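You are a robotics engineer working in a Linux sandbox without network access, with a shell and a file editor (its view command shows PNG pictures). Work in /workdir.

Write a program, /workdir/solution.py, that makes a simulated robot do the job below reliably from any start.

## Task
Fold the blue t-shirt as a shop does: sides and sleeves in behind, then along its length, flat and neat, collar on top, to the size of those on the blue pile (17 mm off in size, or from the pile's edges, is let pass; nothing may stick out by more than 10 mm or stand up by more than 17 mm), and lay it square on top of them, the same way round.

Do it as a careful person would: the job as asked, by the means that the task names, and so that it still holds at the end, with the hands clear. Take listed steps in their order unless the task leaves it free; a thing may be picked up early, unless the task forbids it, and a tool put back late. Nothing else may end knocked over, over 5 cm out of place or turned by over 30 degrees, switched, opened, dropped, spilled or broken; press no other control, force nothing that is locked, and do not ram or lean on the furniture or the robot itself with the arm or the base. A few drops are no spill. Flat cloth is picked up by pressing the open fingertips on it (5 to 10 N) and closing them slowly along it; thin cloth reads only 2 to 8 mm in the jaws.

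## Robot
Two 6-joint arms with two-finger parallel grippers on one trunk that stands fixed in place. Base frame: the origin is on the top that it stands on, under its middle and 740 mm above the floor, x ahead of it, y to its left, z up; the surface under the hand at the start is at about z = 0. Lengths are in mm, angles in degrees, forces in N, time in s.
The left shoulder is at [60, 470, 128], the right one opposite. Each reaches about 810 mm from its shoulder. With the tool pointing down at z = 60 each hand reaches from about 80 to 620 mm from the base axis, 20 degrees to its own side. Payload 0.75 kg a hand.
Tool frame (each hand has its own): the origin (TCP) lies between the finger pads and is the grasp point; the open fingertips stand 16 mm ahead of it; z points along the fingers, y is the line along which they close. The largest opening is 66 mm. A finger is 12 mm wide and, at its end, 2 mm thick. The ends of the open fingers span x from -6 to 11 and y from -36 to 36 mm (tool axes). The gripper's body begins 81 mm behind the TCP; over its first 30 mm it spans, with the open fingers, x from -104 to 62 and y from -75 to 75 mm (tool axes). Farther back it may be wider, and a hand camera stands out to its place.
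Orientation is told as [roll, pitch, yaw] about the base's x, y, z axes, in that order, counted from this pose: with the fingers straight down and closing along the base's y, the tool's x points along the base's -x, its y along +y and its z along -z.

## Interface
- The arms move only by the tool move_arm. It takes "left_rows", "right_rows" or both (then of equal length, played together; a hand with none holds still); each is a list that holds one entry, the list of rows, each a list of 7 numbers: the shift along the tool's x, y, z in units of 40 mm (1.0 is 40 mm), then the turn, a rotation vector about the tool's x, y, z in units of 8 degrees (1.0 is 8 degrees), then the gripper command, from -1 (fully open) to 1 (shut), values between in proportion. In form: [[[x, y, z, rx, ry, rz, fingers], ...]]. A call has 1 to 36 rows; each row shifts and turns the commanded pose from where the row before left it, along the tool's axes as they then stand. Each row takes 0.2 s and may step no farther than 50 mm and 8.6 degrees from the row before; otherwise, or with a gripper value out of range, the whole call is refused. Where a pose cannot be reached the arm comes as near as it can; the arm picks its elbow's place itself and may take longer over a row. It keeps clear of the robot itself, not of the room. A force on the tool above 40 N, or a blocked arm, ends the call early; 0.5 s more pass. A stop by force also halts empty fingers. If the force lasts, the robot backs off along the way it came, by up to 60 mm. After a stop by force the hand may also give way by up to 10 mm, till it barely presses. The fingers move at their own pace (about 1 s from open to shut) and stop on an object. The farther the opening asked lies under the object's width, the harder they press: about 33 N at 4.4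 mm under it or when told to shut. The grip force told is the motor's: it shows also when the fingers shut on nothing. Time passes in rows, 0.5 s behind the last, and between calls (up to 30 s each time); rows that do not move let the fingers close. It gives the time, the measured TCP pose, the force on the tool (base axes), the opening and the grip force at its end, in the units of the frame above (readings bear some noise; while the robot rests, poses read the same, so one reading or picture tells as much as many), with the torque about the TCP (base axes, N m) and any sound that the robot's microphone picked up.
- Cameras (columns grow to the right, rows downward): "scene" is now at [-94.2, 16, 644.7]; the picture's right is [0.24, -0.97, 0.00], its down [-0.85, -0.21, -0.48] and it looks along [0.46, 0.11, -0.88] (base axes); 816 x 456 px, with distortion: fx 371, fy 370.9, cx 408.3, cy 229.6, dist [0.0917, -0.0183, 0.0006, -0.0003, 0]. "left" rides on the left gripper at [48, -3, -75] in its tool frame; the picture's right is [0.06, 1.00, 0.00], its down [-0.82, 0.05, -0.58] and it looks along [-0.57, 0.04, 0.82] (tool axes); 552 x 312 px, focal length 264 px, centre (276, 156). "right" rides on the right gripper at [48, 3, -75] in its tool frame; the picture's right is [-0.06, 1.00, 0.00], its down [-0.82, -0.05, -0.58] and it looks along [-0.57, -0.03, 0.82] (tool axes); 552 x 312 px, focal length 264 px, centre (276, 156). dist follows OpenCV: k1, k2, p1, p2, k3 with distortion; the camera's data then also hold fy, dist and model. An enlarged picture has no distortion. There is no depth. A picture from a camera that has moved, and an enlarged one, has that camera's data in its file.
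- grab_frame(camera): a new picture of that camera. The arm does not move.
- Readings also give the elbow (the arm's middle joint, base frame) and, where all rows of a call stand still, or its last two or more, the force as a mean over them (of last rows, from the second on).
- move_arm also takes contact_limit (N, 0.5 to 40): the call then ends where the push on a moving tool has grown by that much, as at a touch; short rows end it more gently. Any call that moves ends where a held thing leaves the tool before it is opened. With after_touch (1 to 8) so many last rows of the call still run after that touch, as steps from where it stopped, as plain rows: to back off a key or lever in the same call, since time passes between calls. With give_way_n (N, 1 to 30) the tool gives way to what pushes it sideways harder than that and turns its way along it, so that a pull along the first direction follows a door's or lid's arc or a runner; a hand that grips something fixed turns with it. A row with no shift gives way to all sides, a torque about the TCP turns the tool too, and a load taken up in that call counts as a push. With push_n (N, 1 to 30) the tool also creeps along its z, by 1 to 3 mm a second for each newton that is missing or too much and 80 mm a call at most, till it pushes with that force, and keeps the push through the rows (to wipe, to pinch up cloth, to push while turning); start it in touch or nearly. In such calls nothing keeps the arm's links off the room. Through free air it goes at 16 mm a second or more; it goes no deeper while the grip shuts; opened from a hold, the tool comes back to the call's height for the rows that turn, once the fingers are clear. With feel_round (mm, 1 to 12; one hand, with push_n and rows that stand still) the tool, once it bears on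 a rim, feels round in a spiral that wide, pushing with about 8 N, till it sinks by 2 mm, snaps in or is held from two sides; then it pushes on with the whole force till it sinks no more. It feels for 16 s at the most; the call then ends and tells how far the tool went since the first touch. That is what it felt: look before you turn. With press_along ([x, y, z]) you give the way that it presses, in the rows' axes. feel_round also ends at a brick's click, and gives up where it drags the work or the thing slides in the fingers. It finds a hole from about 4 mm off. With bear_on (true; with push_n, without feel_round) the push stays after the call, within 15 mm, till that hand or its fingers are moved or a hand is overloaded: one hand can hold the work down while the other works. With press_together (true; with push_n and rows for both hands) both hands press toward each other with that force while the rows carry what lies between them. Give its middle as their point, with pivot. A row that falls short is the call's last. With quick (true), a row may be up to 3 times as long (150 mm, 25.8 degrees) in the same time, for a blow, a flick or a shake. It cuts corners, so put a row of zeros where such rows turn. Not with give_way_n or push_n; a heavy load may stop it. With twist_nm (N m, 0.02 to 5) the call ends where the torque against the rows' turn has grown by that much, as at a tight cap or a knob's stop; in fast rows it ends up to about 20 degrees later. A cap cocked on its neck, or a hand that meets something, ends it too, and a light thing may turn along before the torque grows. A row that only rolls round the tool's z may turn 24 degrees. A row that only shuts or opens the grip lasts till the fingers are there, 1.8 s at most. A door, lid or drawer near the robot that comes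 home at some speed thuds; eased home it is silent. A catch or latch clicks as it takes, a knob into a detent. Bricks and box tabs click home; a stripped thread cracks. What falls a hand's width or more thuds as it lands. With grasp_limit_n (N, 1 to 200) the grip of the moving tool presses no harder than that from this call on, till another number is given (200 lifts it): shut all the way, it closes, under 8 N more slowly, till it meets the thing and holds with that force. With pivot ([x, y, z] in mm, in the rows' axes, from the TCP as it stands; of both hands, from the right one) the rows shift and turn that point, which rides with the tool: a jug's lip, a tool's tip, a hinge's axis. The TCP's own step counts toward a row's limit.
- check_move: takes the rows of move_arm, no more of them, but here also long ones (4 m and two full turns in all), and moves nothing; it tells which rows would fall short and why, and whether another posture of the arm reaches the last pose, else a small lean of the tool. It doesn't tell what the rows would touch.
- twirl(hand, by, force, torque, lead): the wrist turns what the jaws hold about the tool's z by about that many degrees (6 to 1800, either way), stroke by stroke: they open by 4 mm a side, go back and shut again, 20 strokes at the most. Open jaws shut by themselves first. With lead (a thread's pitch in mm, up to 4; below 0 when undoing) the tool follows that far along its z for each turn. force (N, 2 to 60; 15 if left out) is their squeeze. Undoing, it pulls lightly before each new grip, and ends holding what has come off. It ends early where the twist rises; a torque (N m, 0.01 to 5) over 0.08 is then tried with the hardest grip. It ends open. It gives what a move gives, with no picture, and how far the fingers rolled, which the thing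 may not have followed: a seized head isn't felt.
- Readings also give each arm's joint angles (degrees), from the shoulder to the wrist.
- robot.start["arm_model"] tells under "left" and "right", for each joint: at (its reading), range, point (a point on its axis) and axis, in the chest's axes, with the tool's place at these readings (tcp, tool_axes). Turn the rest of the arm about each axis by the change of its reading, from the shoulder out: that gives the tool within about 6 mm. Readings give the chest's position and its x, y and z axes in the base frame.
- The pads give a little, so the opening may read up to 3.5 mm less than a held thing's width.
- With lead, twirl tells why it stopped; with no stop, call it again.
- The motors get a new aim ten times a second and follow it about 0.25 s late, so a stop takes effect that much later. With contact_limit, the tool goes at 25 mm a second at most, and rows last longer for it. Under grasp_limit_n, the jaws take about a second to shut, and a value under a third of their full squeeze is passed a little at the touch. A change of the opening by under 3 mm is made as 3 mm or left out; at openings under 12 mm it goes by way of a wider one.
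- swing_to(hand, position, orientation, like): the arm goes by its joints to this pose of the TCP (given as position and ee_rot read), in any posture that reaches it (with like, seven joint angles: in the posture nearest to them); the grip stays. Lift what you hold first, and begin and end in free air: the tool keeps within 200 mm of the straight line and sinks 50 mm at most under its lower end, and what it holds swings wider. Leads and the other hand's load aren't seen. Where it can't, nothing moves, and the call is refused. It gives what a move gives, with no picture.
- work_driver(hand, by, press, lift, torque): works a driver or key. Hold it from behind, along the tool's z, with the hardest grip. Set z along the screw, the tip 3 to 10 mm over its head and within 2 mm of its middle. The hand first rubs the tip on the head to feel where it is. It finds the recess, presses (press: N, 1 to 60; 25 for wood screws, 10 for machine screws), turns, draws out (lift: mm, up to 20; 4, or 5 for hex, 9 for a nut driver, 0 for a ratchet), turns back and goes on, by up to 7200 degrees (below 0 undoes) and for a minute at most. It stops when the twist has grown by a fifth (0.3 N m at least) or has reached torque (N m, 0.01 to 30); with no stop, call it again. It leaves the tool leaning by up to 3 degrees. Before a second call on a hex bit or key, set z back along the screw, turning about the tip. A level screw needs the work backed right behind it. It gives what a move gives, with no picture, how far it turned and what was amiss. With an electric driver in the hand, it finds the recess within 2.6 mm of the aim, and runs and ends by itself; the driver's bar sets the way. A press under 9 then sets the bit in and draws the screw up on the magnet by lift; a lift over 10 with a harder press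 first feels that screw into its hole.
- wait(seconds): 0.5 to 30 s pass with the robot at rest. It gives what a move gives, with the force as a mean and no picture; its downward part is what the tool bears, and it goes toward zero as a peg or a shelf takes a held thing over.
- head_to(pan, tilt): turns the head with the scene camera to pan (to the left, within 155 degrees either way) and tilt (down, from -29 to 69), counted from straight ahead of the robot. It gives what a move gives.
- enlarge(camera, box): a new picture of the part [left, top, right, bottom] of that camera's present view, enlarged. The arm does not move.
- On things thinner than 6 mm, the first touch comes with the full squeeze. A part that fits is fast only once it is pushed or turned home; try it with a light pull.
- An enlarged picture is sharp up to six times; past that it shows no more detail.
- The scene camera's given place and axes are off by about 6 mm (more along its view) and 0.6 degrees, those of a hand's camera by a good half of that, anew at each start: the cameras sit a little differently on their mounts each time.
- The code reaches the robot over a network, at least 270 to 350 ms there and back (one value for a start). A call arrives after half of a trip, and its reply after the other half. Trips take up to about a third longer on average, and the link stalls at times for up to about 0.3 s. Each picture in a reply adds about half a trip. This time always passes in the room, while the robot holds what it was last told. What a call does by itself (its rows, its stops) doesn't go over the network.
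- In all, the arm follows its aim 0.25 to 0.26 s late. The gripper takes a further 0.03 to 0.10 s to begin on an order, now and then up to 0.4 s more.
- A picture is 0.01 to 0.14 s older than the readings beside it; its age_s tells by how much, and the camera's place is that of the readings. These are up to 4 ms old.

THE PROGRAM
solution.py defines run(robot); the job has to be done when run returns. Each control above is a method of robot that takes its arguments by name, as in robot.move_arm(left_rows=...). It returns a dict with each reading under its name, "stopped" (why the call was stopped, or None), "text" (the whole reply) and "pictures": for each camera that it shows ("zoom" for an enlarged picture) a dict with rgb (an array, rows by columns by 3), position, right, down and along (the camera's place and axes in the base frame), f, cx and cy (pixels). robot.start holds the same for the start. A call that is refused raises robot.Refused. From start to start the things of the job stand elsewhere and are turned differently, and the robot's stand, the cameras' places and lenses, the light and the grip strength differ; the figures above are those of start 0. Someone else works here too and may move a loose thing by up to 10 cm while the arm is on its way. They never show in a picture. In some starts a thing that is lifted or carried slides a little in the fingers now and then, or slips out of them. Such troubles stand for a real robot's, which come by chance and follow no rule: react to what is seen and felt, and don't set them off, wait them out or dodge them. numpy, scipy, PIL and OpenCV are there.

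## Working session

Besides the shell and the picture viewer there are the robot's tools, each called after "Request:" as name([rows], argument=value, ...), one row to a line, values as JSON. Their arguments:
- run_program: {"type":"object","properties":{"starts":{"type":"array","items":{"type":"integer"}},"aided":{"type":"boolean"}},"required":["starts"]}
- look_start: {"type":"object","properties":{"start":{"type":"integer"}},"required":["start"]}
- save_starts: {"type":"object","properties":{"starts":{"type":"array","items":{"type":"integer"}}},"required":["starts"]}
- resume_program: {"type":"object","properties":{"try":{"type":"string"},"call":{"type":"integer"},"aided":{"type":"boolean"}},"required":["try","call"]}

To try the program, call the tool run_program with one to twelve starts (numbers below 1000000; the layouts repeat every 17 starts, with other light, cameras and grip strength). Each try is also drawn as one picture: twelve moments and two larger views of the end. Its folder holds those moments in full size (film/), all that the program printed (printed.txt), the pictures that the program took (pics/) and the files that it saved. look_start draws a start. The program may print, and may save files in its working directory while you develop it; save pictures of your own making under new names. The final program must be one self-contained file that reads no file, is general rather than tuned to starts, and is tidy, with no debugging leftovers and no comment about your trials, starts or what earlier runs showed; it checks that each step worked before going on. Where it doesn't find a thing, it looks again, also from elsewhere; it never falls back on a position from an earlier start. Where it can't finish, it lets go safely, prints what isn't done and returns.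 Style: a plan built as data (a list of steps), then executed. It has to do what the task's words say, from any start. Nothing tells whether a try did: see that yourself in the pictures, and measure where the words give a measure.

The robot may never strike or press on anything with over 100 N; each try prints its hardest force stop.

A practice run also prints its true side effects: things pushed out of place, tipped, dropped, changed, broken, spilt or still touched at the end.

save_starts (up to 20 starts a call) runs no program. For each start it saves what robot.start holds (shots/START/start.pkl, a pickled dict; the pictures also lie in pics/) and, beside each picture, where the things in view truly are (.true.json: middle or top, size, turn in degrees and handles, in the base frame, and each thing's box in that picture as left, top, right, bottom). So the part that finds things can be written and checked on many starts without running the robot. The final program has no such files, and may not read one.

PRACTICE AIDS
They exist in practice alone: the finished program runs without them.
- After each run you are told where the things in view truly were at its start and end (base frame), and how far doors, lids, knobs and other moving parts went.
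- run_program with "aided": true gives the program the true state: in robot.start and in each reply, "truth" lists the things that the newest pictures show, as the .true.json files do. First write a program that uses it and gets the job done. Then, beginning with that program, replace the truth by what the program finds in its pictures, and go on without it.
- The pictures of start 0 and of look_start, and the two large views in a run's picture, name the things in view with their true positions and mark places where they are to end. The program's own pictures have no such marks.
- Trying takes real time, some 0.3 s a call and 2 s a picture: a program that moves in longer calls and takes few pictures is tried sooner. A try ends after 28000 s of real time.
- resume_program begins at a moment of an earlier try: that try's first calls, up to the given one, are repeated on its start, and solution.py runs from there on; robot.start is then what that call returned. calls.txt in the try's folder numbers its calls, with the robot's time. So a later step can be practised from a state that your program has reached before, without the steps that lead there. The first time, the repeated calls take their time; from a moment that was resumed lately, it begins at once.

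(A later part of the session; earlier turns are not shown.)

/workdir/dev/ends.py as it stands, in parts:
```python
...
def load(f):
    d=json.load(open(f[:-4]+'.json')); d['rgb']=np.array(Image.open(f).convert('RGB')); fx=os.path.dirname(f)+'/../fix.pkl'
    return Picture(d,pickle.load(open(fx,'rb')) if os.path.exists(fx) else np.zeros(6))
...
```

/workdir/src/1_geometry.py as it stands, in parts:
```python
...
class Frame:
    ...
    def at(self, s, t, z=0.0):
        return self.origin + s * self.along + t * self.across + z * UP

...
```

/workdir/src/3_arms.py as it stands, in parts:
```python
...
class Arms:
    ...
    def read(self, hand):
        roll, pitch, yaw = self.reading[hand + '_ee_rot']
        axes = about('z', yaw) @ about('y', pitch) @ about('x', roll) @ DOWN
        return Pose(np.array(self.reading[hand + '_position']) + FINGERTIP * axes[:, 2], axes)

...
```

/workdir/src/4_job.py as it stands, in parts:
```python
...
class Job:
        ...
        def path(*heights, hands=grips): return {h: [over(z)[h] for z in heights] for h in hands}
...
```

Request:
run_program(starts=[60,61,62,63,64,65,67,68,69,70,72,74], aided=true)

```text
start 60: the program ran to its end; ended at 214 s after 108 calls; force stops 0; side effects: none; picture: runs/020_start60/film.png
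truly, at the start (base frame, mm): blue t-shirt middle [286.0, 111.0, 2.0], its own corners (two of the hem, then the upper outer ends) [[18.0, 209.0, 2.0], [107.0, -112.0, 2.0], [464.0, -102.0, 3.0], [329.0, 384.0, 3.0]], the middle of its top edge [481.0, 165.0, 2.0], 100% lying open; folded blue t-shirt middle [201.0, -236.0, 31.0], turned -113.0 degrees; folded blue t-shirt middle [206.0, -242.0, 10.0], turned -115.0 degrees
truly, at the end (base frame, mm): blue t-shirt middle [213.0, -240.0, 56.0], its own corners (two of the hem, then the upper outer ends) [[267.0, -297.0, 45.0], [246.0, -316.0, 47.0], [281.0, -195.0, 57.0], [225.0, -299.0, 61.0]], the middle of its top edge [313.0, -277.0, 34.0], 25% lying open; folded blue t-shirt middle [201.0, -235.0, 31.0], turned -113.0 degrees; folded blue t-shirt middle [206.0, -242.0, 10.0], turned -115.0 degrees
9 I w l3.5/24 r3.1/23 e-2+3 strip: o=[126.3, 84.6] yaw=1.6 L=437 w0=151 w1=185 out=4 skew=-5
w l7.7/11 r7.3/13 short 0 start 128 aside 8
top 91.0 86.0

start 61: the program ran to its end; ended at 214 s after 109 calls; force stops 0; side effects: none; picture: runs/020_start61/film.png
truly, at the start (base frame, mm): blue t-shirt middle [284.0, 219.0, 2.0], its own corners (two of the hem, then the upper outer ends) [[12.0, 307.0, 2.0], [114.0, -10.0, 2.0], [470.0, 14.0, 3.0], [316.0, 494.0, 3.0]], the middle of its top edge [477.0, 281.0, 2.0], 100% lying open; folded blue t-shirt middle [212.0, -159.0, 31.0], turned -76.0 degrees; folded blue t-shirt middle [226.0, -158.0, 10.0], turned -79.0 degrees
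truly, at the end (base frame, mm): blue t-shirt middle [211.0, -160.0, 53.0], its own corners (two of the hem, then the upper outer ends) [[313.0, -118.0, 47.0], [331.0, -175.0, 47.0], [223.0, -86.0, 58.0], [255.0, -214.0, 51.0]], the middle of its top edge [308.0, -130.0, 54.0], 25% lying open; folded blue t-shirt middle [212.0, -159.0, 31.0], turned -76.0 degrees; folded blue t-shirt middle [226.0, -158.0, 10.0], turned -79.0 degrees
10 I w l3.5/20 r3.5/21 e+6-6 strip: o=[122.4, 88.8] yaw=-0.0 L=445 w0=164 w1=176 out=3 skew=-15
w l6.6/25 r8.4/20 short 0 start 128 aside 8
top 83.0 69.0

start 62: the program ran to its end; ended at 212 s after 105 calls; force stops 0; side effects: none; picture: runs/020_start62/film.png
truly, at the start (base frame, mm): blue t-shirt middle [288.0, 166.0, 2.0], its own corners (two of the hem, then the upper outer ends) [[18.0, 258.0, 2.0], [115.0, -61.0, 2.0], [471.0, -42.0, 3.0], [324.0, 441.0, 3.0]], the middle of its top edge [482.0, 225.0, 2.0], 100% lying open; folded blue t-shirt middle [134.0, -231.0, 31.0], turned -98.0 degrees; folded blue t-shirt middle [143.0, -246.0, 10.0], turned -101.0 degrees
truly, at the end (base frame, mm): blue t-shirt middle [136.0, -239.0, 54.0], its own corners (two of the hem, then the upper outer ends) [[235.0, -231.0, 52.0], [234.0, -296.0, 46.0], [193.0, -192.0, 69.0], [167.0, -293.0, 54.0]], the middle of its top edge [234.0, -247.0, 47.0], 25% lying open; folded blue t-shirt middle [134.0, -231.0, 31.0], turned -98.0 degrees; folded blue t-shirt middle [143.0, -246.0, 10.0], turned -101.0 degrees
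11 I w l4.2/8 r4.2/7 e+14-9 strip: o=[122.9, 95.0] yaw=-0.8 L=441 w0=168 w1=169 out=4 skew=-13
w l8.0/12 r8.7/11 short 0 start 128 aside 8
top 88.0 78.0

start 63: the program ran to its end; ended at 216 s after 111 calls; force stops 0; side effects: none; picture: runs/020_start63/film.png
truly, at the start (base frame, mm): blue t-shirt middle [271.0, 131.0, 2.0], its own corners (two of the hem, then the upper outer ends) [[1.0, 222.0, 2.0], [99.0, -96.0, 2.0], [455.0, -77.0, 3.0], [305.0, 405.0, 2.0]], the middle of its top edge [465.0, 190.0, 2.0], 100% lying open; folded blue t-shirt middle [263.0, -305.0, 31.0], turned -114.0 degrees; folded blue t-shirt middle [268.0, -311.0, 10.0], turned -117.0 degrees
truly, at the end (base frame, mm): blue t-shirt middle [268.0, -282.0, 58.0], its own corners (two of the hem, then the upper outer ends) [[354.0, -274.0, 43.0], [339.0, -278.0, 45.0], [327.0, -246.0, 71.0], [258.0, -317.0, 47.0]], the middle of its top edge [363.0, -327.0, 52.0], 23% lying open; folded blue t-shirt middle [263.0, -304.0, 31.0], turned -114.0 degrees; folded blue t-shirt middle [268.0, -311.0, 10.0], turned -117.0 degrees
12 J w l4.9/4 r5.1/4 e+0-15 e+5-13 strip: o=[132.1, 85.5] yaw=-2.9 L=440 w0=161 w1=165 out=3 skew=-9
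w l8.4/9 r8.6/12 short 0 start 106 aside 78
top 92.0 85.0

start 64: the program ran to its end; ended at 208 s after 105 calls; force stops 0; side effects: none; picture: runs/020_start64/film.png
truly, at the start (base frame, mm): blue t-shirt middle [262.0, 162.0, 2.0], its own corners (two of the hem, then the upper outer ends) [[-14.0, 234.0, 2.0], [106.0, -77.0, 2.0], [460.0, -32.0, 3.0], [277.0, 439.0, 3.0]], the middle of its top edge [451.0, 236.0, 2.0], 100% lying open; folded blue t-shirt middle [160.0, -218.0, 31.0], turned -72.0 degrees; folded blue t-shirt middle [173.0, -218.0, 10.0], turned -75.0 degrees
truly, at the end (base frame, mm): blue t-shirt middle [151.0, -226.0, 57.0], its own corners (two of the hem, then the upper outer ends) [[229.0, -196.0, 48.0], [207.0, -250.0, 63.0], [181.0, -164.0, 70.0], [192.0, -207.0, 56.0]], the middle of its top edge [250.0, -215.0, 43.0], 24% lying open; folded blue t-shirt middle [160.0, -218.0, 31.0], turned -72.0 degrees; folded blue t-shirt middle [173.0, -218.0, 10.0], turned -75.0 degrees
13 I w l3.6/21 r3.6/21 e-5+2 strip: o=[127.7, 85.3] yaw=1.3 L=440 w0=151 w1=186 out=2 skew=4
w l6.6/27 r7.3/20 short 0 start 128 aside 8
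top 88.0 81.0

start 65: the program ran to its end; ended at 234 s after 118 calls; force stops 0; side effects: none; picture: runs/020_start65/film.png
truly, at the start (base frame, mm): blue t-shirt middle [276.0, 171.0, 2.0], its own corners (two of the hem, then the upper outer ends) [[-4.0, 226.0, 2.0], [134.0, -77.0, 2.0], [485.0, -11.0, 3.0], [275.0, 448.0, 3.0]], the middle of its top edge [460.0, 255.0, 2.0], 100% lying open
truly, at the end (base frame, mm): blue t-shirt middle [96.0, -190.0, 53.0], its own corners (two of the hem, then the upper outer ends) [[206.0, -185.0, 51.0], [205.0, -235.0, 47.0], [139.0, -130.0, 63.0], [123.0, -254.0, 52.0]], the middle of its top edge [198.0, -191.0, 59.0], 24% lying open; folded blue t-shirt middle [89.0, -184.0, 31.0], turned -92.0 degrees; folded blue t-shirt middle [100.0, -194.0, 10.0], turned -94.0 degrees
14 J w l3.2/29 r3.0/30 e+10+8 e-6-1 strip: o=[131.2, 107.1] yaw=-0.1 L=442 w0=144 w1=184 out=5 skew=-6
w l6.5/27 r7.8/27 short 24 start 128 aside 8
top 82.0 75.0

start 67: the program ran to its end; ended at 241 s after 118 calls; force stops 0; side effects: none; picture: runs/020_start67/film.png
truly, at the start (base frame, mm): blue t-shirt middle [248.0, 188.0, 2.0], its own corners (two of the hem, then the upper outer ends) [[-29.0, 258.0, 2.0], [94.0, -52.0, 2.0], [447.0, -4.0, 3.0], [261.0, 465.0, 3.0]], the middle of its top edge [436.0, 263.0, 2.0], 100% lying open; folded blue t-shirt middle [72.0, -223.0, 31.0], turned -72.0 degrees; folded blue t-shirt middle [85.0, -224.0, 10.0], turned -74.0 degrees
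truly, at the end (base frame, mm): blue t-shirt middle [101.0, -237.0, 37.0], its own corners (two of the hem, then the upper outer ends) [[178.0, -215.0, 5.0], [175.0, -275.0, 14.0], [165.0, -195.0, 20.0], [135.0, -238.0, 6.0]], the middle of its top edge [204.0, -218.0, 2.0], 25% lying open; folded blue t-shirt middle [4.0, -252.0, 10.0], turned -85.0 degrees; folded blue t-shirt middle [-18.0, -251.0, 31.0], turned -83.0 degrees
16 I w l3.5/21 r3.1/21 e-9-16 e+2-12 strip: o=[127.6, 66.8] yaw=0.1 L=437 w0=158 w1=171 out=3 skew=-10
w l6.2/29 r5.9/21 short 96 start 128 aside 8
top 77.0 71.0

start 68: the program ran to its end; ended at 216 s after 109 calls; force stops 0; side effects: none; picture: runs/020_start68/film.png
truly, at the start (base frame, mm): blue t-shirt middle [290.0, 169.0, 2.0], its own corners (two of the hem, then the upper outer ends) [[40.0, 306.0, 2.0], [80.0, -24.0, 2.0], [434.0, -68.0, 3.0], [374.0, 433.0, 3.0]], the middle of its top edge [491.0, 193.0, 2.0], 100% lying open; folded blue t-shirt middle [136.0, -213.0, 31.0], turned -72.0 degrees; folded blue t-shirt middle [150.0, -214.0, 10.0], turned -74.0 degrees
truly, at the end (base frame, mm): blue t-shirt middle [150.0, -208.0, 53.0], its own corners (two of the hem, then the upper outer ends) [[250.0, -167.0, 46.0], [262.0, -188.0, 49.0], [159.0, -141.0, 64.0], [179.0, -250.0, 53.0]], the middle of its top edge [236.0, -171.0, 52.0], 24% lying open; folded blue t-shirt middle [136.0, -213.0, 31.0], turned -72.0 degrees; folded blue t-shirt middle [150.0, -214.0, 10.0], turned -74.0 degrees
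0 J w l2.9/28 r3.0/29 e-2-0 strip: o=[130.6, 85.5] yaw=1.8 L=443 w0=153 w1=173 out=2 skew=0
w l7.0/25 r6.8/22 short 30 start 128 aside 8
top 85.0 76.0

start 69: the program ran to its end; ended at 186 s after 106 calls; force stops 0; side effects: none; picture: runs/020_start69/film.png
truly, at the start (base frame, mm): blue t-shirt middle [291.0, 87.0, 2.0], its own corners (two of the hem, then the upper outer ends) [[37.0, 216.0, 2.0], [87.0, -113.0, 2.0], [443.0, -145.0, 3.0], [366.0, 354.0, 3.0]], the middle of its top edge [492.0, 118.0, 2.0], 100% lying open; folded blue t-shirt middle [253.0, -287.0, 31.0], turned -92.0 degrees; folded blue t-shirt middle [263.0, -297.0, 10.0], turned -94.0 degrees
truly, at the end (base frame, mm): blue t-shirt middle [255.0, -292.0, 58.0], its own corners (two of the hem, then the upper outer ends) [[325.0, -317.0, 46.0], [295.0, -344.0, 59.0], [309.0, -231.0, 71.0], [275.0, -351.0, 62.0]], the middle of its top edge [366.0, -301.0, 42.0], 23% lying open; folded blue t-shirt middle [253.0, -287.0, 31.0], turned -92.0 degrees; folded blue t-shirt middle [263.0, -297.0, 10.0], turned -94.0 degrees
1 J w l3.1/29 r3.1/29 e+11-10 strip: o=[133.2, 92.8] yaw=-0.7 L=439 w0=168 w1=168 out=3 skew=-3
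w l6.7/22 r6.7/24 short 0 start 106 aside 8
top 82.0 82.0

start 70: the program ran to its end; ended at 228 s after 111 calls; force stops 0; side effects: none; picture: runs/020_start70/film.png
truly, at the start (base frame, mm): blue t-shirt middle [279.0, 216.0, 2.0], its own corners (two of the hem, then the upper outer ends) [[16.0, 328.0, 2.0], [90.0, 3.0, 2.0], [446.0, -5.0, 3.0], [335.0, 488.0, 3.0]], the middle of its top edge [477.0, 261.0, 2.0], 100% lying open; folded blue t-shirt middle [182.0, -240.0, 31.0], turned -83.0 degrees; folded blue t-shirt middle [196.0, -242.0, 10.0], turned -86.0 degrees
truly, at the end (base frame, mm): blue t-shirt middle [184.0, -248.0, 53.0], its own corners (two of the hem, then the upper outer ends) [[302.0, -210.0, 43.0], [302.0, -270.0, 48.0], [222.0, -192.0, 62.0], [205.0, -310.0, 52.0]], the middle of its top edge [282.0, -238.0, 55.0], 26% lying open; folded blue t-shirt middle [182.0, -240.0, 31.0], turned -83.0 degrees; folded blue t-shirt middle [196.0, -242.0, 10.0], turned -86.0 degrees
2 I w l3.7/21 r3.7/20 e+5-18 e+5-10 strip: o=[126.0, 85.4] yaw=-2.8 L=449 w0=168 w1=170 out=5 skew=-14
w l7.4/20 r7.1/26 short 0 start 128 aside 8
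top 82.0 69.0

start 72: the program ran to its end; ended at 222 s after 115 calls; force stops 0; side effects: none; picture: runs/020_start72/film.png
truly, at the start (base frame, mm): blue t-shirt middle [276.0, 220.0, 2.0], its own corners (two of the hem, then the upper outer ends) [[2.0, 301.0, 2.0], [112.0, -14.0, 2.0], [467.0, 20.0, 3.0], [301.0, 496.0, 3.0]], the middle of its top edge [467.0, 287.0, 2.0], 100% lying open; folded blue t-shirt middle [192.0, -231.0, 31.0], turned -89.0 degrees; folded blue t-shirt middle [203.0, -239.0, 10.0], turned -92.0 degrees
truly, at the end (base frame, mm): blue t-shirt middle [201.0, -236.0, 53.0], its own corners (two of the hem, then the upper outer ends) [[311.0, -228.0, 48.0], [308.0, -272.0, 42.0], [244.0, -180.0, 55.0], [218.0, -291.0, 51.0]], the middle of its top edge [300.0, -250.0, 56.0], 25% lying open; folded blue t-shirt middle [192.0, -231.0, 31.0], turned -89.0 degrees; folded blue t-shirt middle [203.0, -239.0, 10.0], turned -92.0 degrees
4 J w l3.4/21 r3.3/21 e+9+8 e-3-4 strip: o=[131.9, 99.8] yaw=0.3 L=443 w0=158 w1=180 out=5 skew=-7
w l6.6/19 r7.2/19 short 0 start 128 aside 8
top 80.0 72.0

start 74: the program ran to its end; ended at 217 s after 112 calls; force stops 0; side effects: none; picture: runs/020_start74/film.png
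truly, at the start (base frame, mm): blue t-shirt middle [293.0, 178.0, 2.0], its own corners (two of the hem, then the upper outer ends) [[46.0, 321.0, 2.0], [79.0, -11.0, 2.0], [431.0, -62.0, 2.0], [383.0, 440.0, 3.0]], the middle of its top edge [495.0, 197.0, 2.0], 100% lying open; folded blue t-shirt middle [214.0, -211.0, 31.0], turned -106.0 degrees; folded blue t-shirt middle [221.0, -222.0, 10.0], turned -108.0 degrees
truly, at the end (base frame, mm): blue t-shirt middle [222.0, -212.0, 56.0], its own corners (two of the hem, then the upper outer ends) [[301.0, -247.0, 47.0], [315.0, -308.0, 42.0], [270.0, -162.0, 64.0], [271.0, -221.0, 61.0]], the middle of its top edge [314.0, -236.0, 45.0], 24% lying open; folded blue t-shirt middle [214.0, -211.0, 31.0], turned -106.0 degrees; folded blue t-shirt middle [221.0, -222.0, 10.0], turned -108.0 degrees
6 I w l5.0/5 r5.0/5 e-9+2 e-5+3 strip: o=[124.6, 69.8] yaw=3.6 L=446 w0=145 w1=184 out=4 skew=4
w l8.6/12 r6.9/11 short 0 start 128 aside 8
top 101.0 84.0
```

```bash
cd /workdir && python3 dev/over.py 020 60 61 62 63 64 65 67 68 69 70 72 74; python3 dev/prof.py 020
```

```text
  60 I strip 150 160 169 174 171 | grip s217 t+18 -19 | tipR 353 +60 tipL 335 -70 | packet 159 169 172 184 178 len 229 | c+13 +0 top 86
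  61 I strip 166 167 171 173 172 | grip s223 t+18 -16 | tipR 354 +66 tipL 340 -70 | packet 165 172 177 180 181 len 224 | c -1 -1 top 69
  62 I strip 168 168 169 170 167 | grip s222 t+17 -18 | tipR 364 +67 tipL 340 -65 | packet 166 171 181 188 188 len 224 | c +3 -8 top 78
  63 J strip 161 162 163 164 162 | grip s220 t+21 -19 | tipR 351 +64 tipL 296 -43 | packet 162 171 182 193 193 len 220 | c -4+22 top 85
  64 I strip 151 161 170 174 171 | grip s221 t+18 -20 | tipR 352 +60 tipL 339 -67 | packet 165 175 187 192 194 len 220 | c-11 -5 top 81
  65 J strip 145 155 165 171 175 | grip s223 t+18 -18 | tipR 366 +58 tipL 341 -78 | packet 164 168 174 178 186 len 232 | c +7 -6 top 75
  67 I strip 155 163 166 168 163 | grip s216 t+16 -18 | tipR 354 +52 tipL 319  -7 | packet 157 167 172 175 177 len 269 | c+120 -1 top 71
  68 J strip 152 158 164 167 165 | grip s224 t+15 -17 | tipR 352 +64 tipL 318 -45 | packet 162 166 171 175 177 len 238 | c+15 +0 top 76
  69 J strip 167 169 170 168 159 | grip s218 t+20 -20 | tipR 348 +71 tipL 322 -75 | packet 164 167 175 181 181 len 227 | c +2 -5 top 82
  70 I strip 169 168 170 169 169 | grip s227 t+20 -21 | tipR 353 +54 tipL 322 -80 | packet 170 179 186 193 197 len 231 | c +1 -8 top 69
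  72 J strip 154 164 174 172 162 | grip s224 t+18 -20 | tipR 352 +54 tipL 295 -63 | packet 167 169 181 188 190 len 229 | c +9 -5 top 72
  74 I strip 146 156 165 171 171 | grip s223 t+19 -19 | tipR 349 +64 tipL 323 -45 | packet 162 165 170 175 176 len 227 | c +8 +1 top 84
 avg   strip 157 163 168 170 167 | grip s222 t+18 -19 | tipR 354 +61 tipL 324 -59 | packet 164 170 177 184 185 len 231 | c+13 -1 top 77
```

View /tmp/t.png

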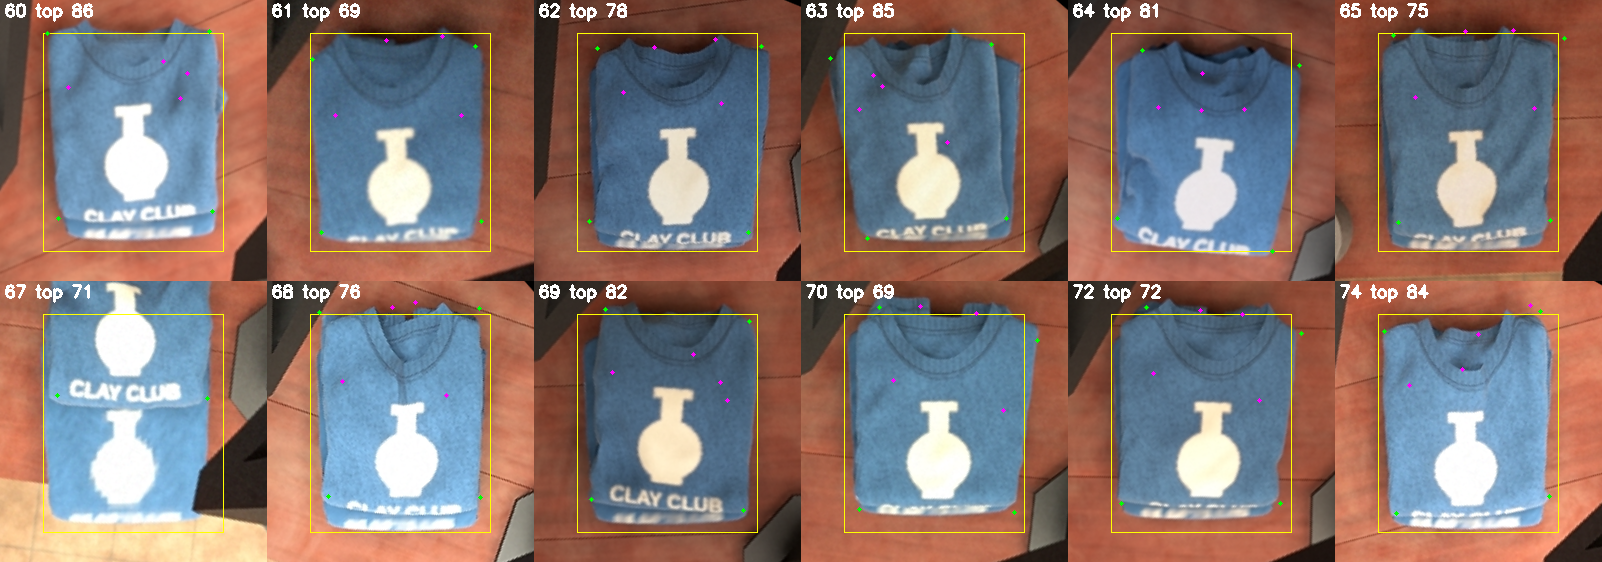

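```bash
cd /workdir && cat > dev/at.py <<'E'
"""at.py run tag kind starts... : raw pictures taken after a tagged move"""
import sys,pickle,glob,os,numpy as np
from PIL import Image,ImageDraw
run,want,kind=sys.argv[1:4]; ims=[]; H=int(os.environ.get('H',330)); cols=int(os.environ.get('COLS',6)); nth=int(os.environ.get('N',-1))
for s in sys.argv[4:]:
    r,s=(s.split(':') if ':' in s else (run,s))
    d=f'/workdir/runs/{r}_start{s}'; raw=pickle.load(open(d+'/raw.pkl','rb')); last=''; got=[]
    for i,(name,tag,kw,x) in enumerate(raw):
        if name=='move_arm' and tag not in('arrive','park','up'): last=tag
        f=f'{d}/pics/{i:03d}_{kind}.png'
        if last==want and os.path.exists(f): got.append(f)
    im=Image.open(got[nth]).convert('RGB')
    if os.environ.get('CROP'): c=[float(v) for v in os.environ['CROP'].split(',')]; im=im.crop([int(c[i]*im.size[i%2]) for i in range(4)])
    im=im.resize((im.size[0]*H//im.size[1],H)); ImageDraw.Draw(im).text((4,4),s,fill=(255,255,0)); ims.append(np.array(im))
w=max(i.shape[1] for i in ims); ims=[np.pad(i,((0,0),(0,w-i.shape[1]),(0,0))) for i in ims]
while len(ims)%cols: ims.append(ims[0]*0)
Image.fromarray(np.vstack([np.hstack(ims[i:i+cols]) for i in range(0,len(ims),cols)])).save('/tmp/t.png')
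E
H=300 CROP=0.15,0,0.85,1 python3 dev/at.py 020 lift zoom 60 61 62 63 64 65 68 69 70 72 74 019:66; cp /tmp/t.png /tmp/u.png; H=220 COLS=4 python3 dev/at.py 020 ease right 60 61 63 69 70 72 74 64; grep -A4 -E '^(close|ease)' runs/020_start60/log.txt | tail -32 | cut -c1-150
```

```text
close n=3 t=80.9 real=294
   l aim=[471.1, 75.4, 9.7] lag=[0.3, -4.4, -6.2] F=[8.5, -7.6, 11.8] w=3.5 gf=23.0 r=[-1.0, -2.5, 10.6] q=[45, 52, 0, 47, -2, 79, 56]
   r aim=[101.1, -22.4, 14.2] lag=[-1.4, 1.7, -7.6] F=[4.0, 5.8, 11.1] w=3.1 gf=22.7 r=[0.1, -27.6, -163.6] q=[74, 36, 0, 81, 23, 79, -130]
firm n=1 t=82.0 real=326
   l aim=[471.1, 75.4, 9.7] lag=[0.3, -4.4, -6.1] F=[8.5, -7.5, 11.6] w=3.5 gf=23.5 r=[-1.0, -2.5, 10.6] q=[45, 52, 0, 47, -2, 79, 56]
--
close n=3 t=122.4 real=1298
   l aim=[334.4, 116.4, 17.6] lag=[5.3, -6.0, -7.3] F=[0.8, 0.9, 11.5] w=24.8 gf=2.1 r=[6.2, -36.0, -96.6] q=[41, 18, 0, 118, 59, 30, -102]
   r aim=[339.0, 65.0, 20.6] lag=[1.9, 4.1, -10.2] F=[0.2, -1.5, 11.4] w=23.1 gf=0.2 r=[-0.8, -39.7, 92.7] q=[55, 38, 0, 83, 44, 33, -70]
   first {'left': [2.1, -4.6, -2.2], 'right': [2.9, 2.0, -2.1]}
ease n=3 t=124.4 real=1360 STOP stopped in row 3 (left hand): the held thing left the tool; the commanded pose is now the measured one
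   l aim=[335.8, 115.3, 32.4] lag=[-7.1, 6.5, -18.6] F=[-1.9, 0.7, 0.8] w=23.8 gf=0.0 r=[2.5, -33.0, -95.1] q=[41, 16, 0, 118, 50, 33, -93]
   r aim=[337.2, 65.2, 32.7] lag=[-3.6, -4.3, -22.0] F=[0.7, 0.6, 1.1] w=23.8 gf=0.3 r=[1.4, -36.3, 92.2] q=[55, 37, 0, 83, 39, 37, -64]
   !! stopped in row 3 (left hand): the held thing left the tool; the commanded pose is now the measured one
ease n=1 t=126.0 real=1412
   l aim=[328.7, 121.8, 13.8] lag=[-0.1, 0.7, -0.5] F=[0.8, 0.2, 0.2] w=65.5 gf=0.1 r=[2.4, -32.7, -94.9] q=[41, 16, 0, 118, 49, 33, -92]
   r aim=[333.6, 60.8, 10.7] lag=[-0.7, 0.9, 0.8] F=[1.2, 2.3, 0.9] w=65.8 gf=0.1 r=[1.6, -36.5, 92.0] q=[55, 37, 0, 82, 39, 37, -64]
near n=2 t=127.8 real=1466
   l aim=[335.8, 115.3, 22.4] lag=[-2.3, 2.2, -5.7] F=[-0.7, 0.7, -2.0] w=65.5 gf=0.1 r=[3.8, -34.2, -95.0] q=[41, 16, 0, 118, 52, 32, -95]
--
close n=5 t=142.9 real=2008
   l aim=[335.9, 115.5, 19.5] lag=[8.0, -7.3, -9.2] F=[-4.5, 2.7, 11.5] w=7.7 gf=10.6 r=[6.9, -36.2, -96.8] q=[41, 18, 0, 118, 59, 29, -103]
   r aim=[337.8, 65.3, 21.1] lag=[5.5, 8.1, -10.6] F=[-3.1, -2.8, 10.4] w=7.3 gf=13.3 r=[-2.1, -40.8, 93.4] q=[55, 38, 0, 83, 46, 32, -72]
firm n=1 t=144.0 real=2046
   l aim=[335.9, 115.5, 19.5] lag=[8.0, -7.3, -9.2] F=[-4.6, 3.5, 11.6] w=7.7 gf=10.9 r=[6.9, -36.2, -96.8] q=[41, 18, 0, 118, 59, 29, -103]Traceback (most recent call last):
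  File "/workdir/dev/at.py", line 12, in <module>
    im=Image.open(got[nth]).convert('RGB')
                  ~~~^^^^^
IndexError: list index out of range
Traceback (most recent call last):
  File "/workdir/dev/at.py", line 12, in <module>
    im=Image.open(got[nth]).convert('RGB')
                  ~~~^^^^^
IndexError: list index out of range
```

View /tmp/u.png

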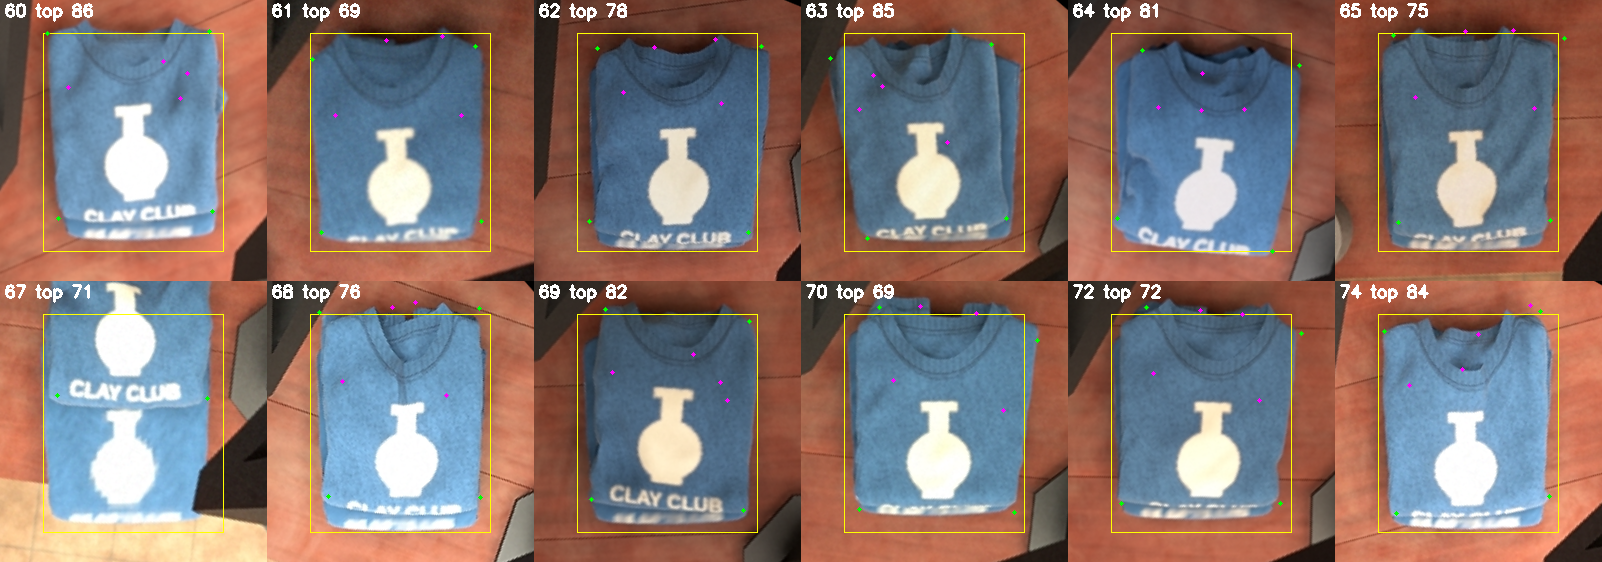

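View /tmp/t.png

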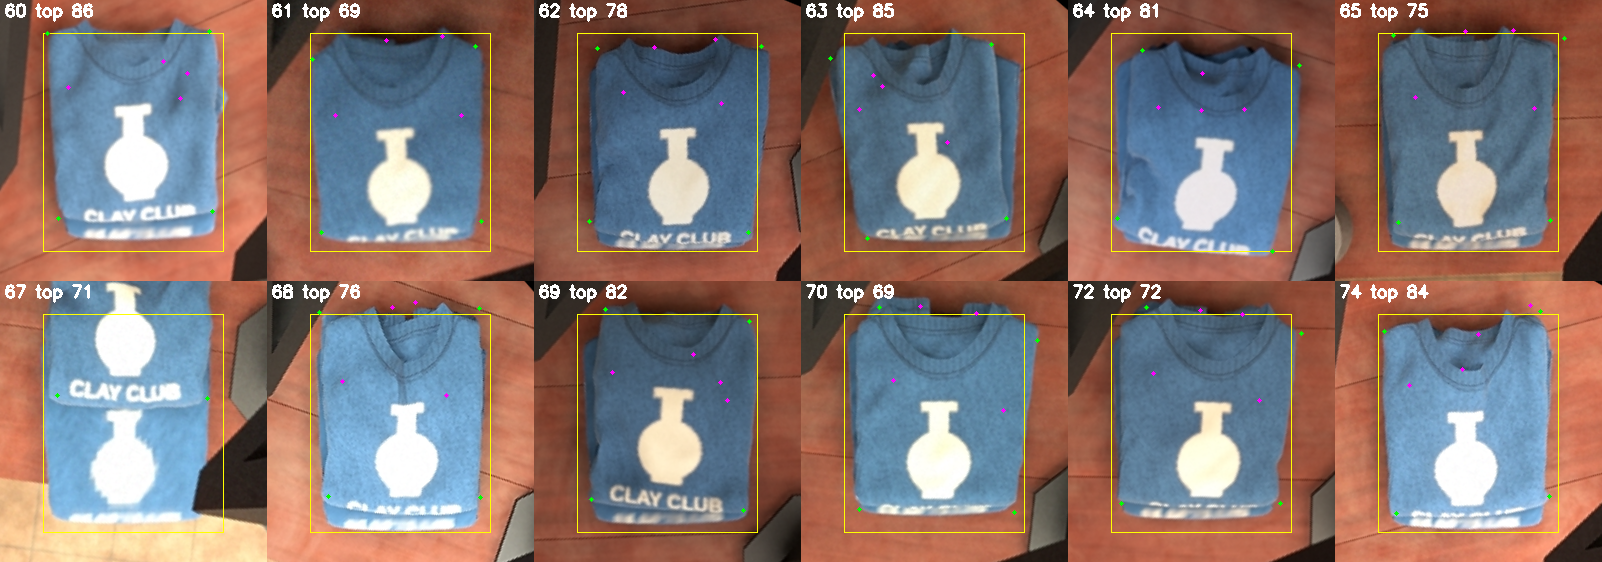

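```bash
cd /workdir && python3 - <<'E'
s=open('dev/at.py').read()
s=s.replace("last=''; got=[]","last=''; got=[]; fs=iter(sorted(glob.glob(f'{d}/pics/*_{kind}.png'))[kind!='zoom':])")
s=s.replace("""        f=f'{d}/pics/{i:03d}_{kind}.png'
        if last==want and os.path.exists(f): got.append(f)
""","""        if (name=='enlarge' and kind=='zoom') or (name=='grab_frame' and kw['camera']==kind):
            f=next(fs)
            if last==want: got.append(f)
""")
open('dev/at.py','w').write(s)
E
H=300 CROP=0.05,0,0.95,1 python3 dev/at.py 020 lift zoom 60 61 62 63 64 65 68 69 70 72 74 019:66 && cp /tmp/t.png /tmp/u.png && H=200 COLS=4 python3 dev/at.py 020 ease right 60 61 63 69 70 72 74 64 && python3 -c "
from PIL import Image
a,b=Image.open('/tmp/u.png'),Image.open('/tmp/t.png'); print(a.size,b.size); W=Image.new('RGB',(max(a.size[0],b.size[0]),a.size[1]+b.size[1])); W.paste(a,(0,0)); W.paste(b,(0,a.size[1])); W.save('/tmp/t.png')"
```

```text
(2916, 600) (1412, 400)
```

```bash
cd /workdir && H=200 COLS=4 python3 dev/at.py 020 ease right 60 61 63 69 70 72 74 64 && cp /tmp/t.png /tmp/v.png && H=300 CROP=0.25,0,0.75,1 python3 dev/at.py 020 lift zoom 60 61 62 63 64 65 68 69 70 72 74 019:66 && python3 -c "
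from PIL import Image
a,b=Image.open('/tmp/t.png'),Image.open('/tmp/v.png'); print(a.size,b.size); W=Image.new('RGB',(max(a.size[0],b.size[0]),a.size[1]+b.size[1])); W.paste(a,(0,0)); W.paste(b,(0,a.size[1])); W.save('/tmp/t.png')"
```

```text
(1620, 600) (1412, 400)
```

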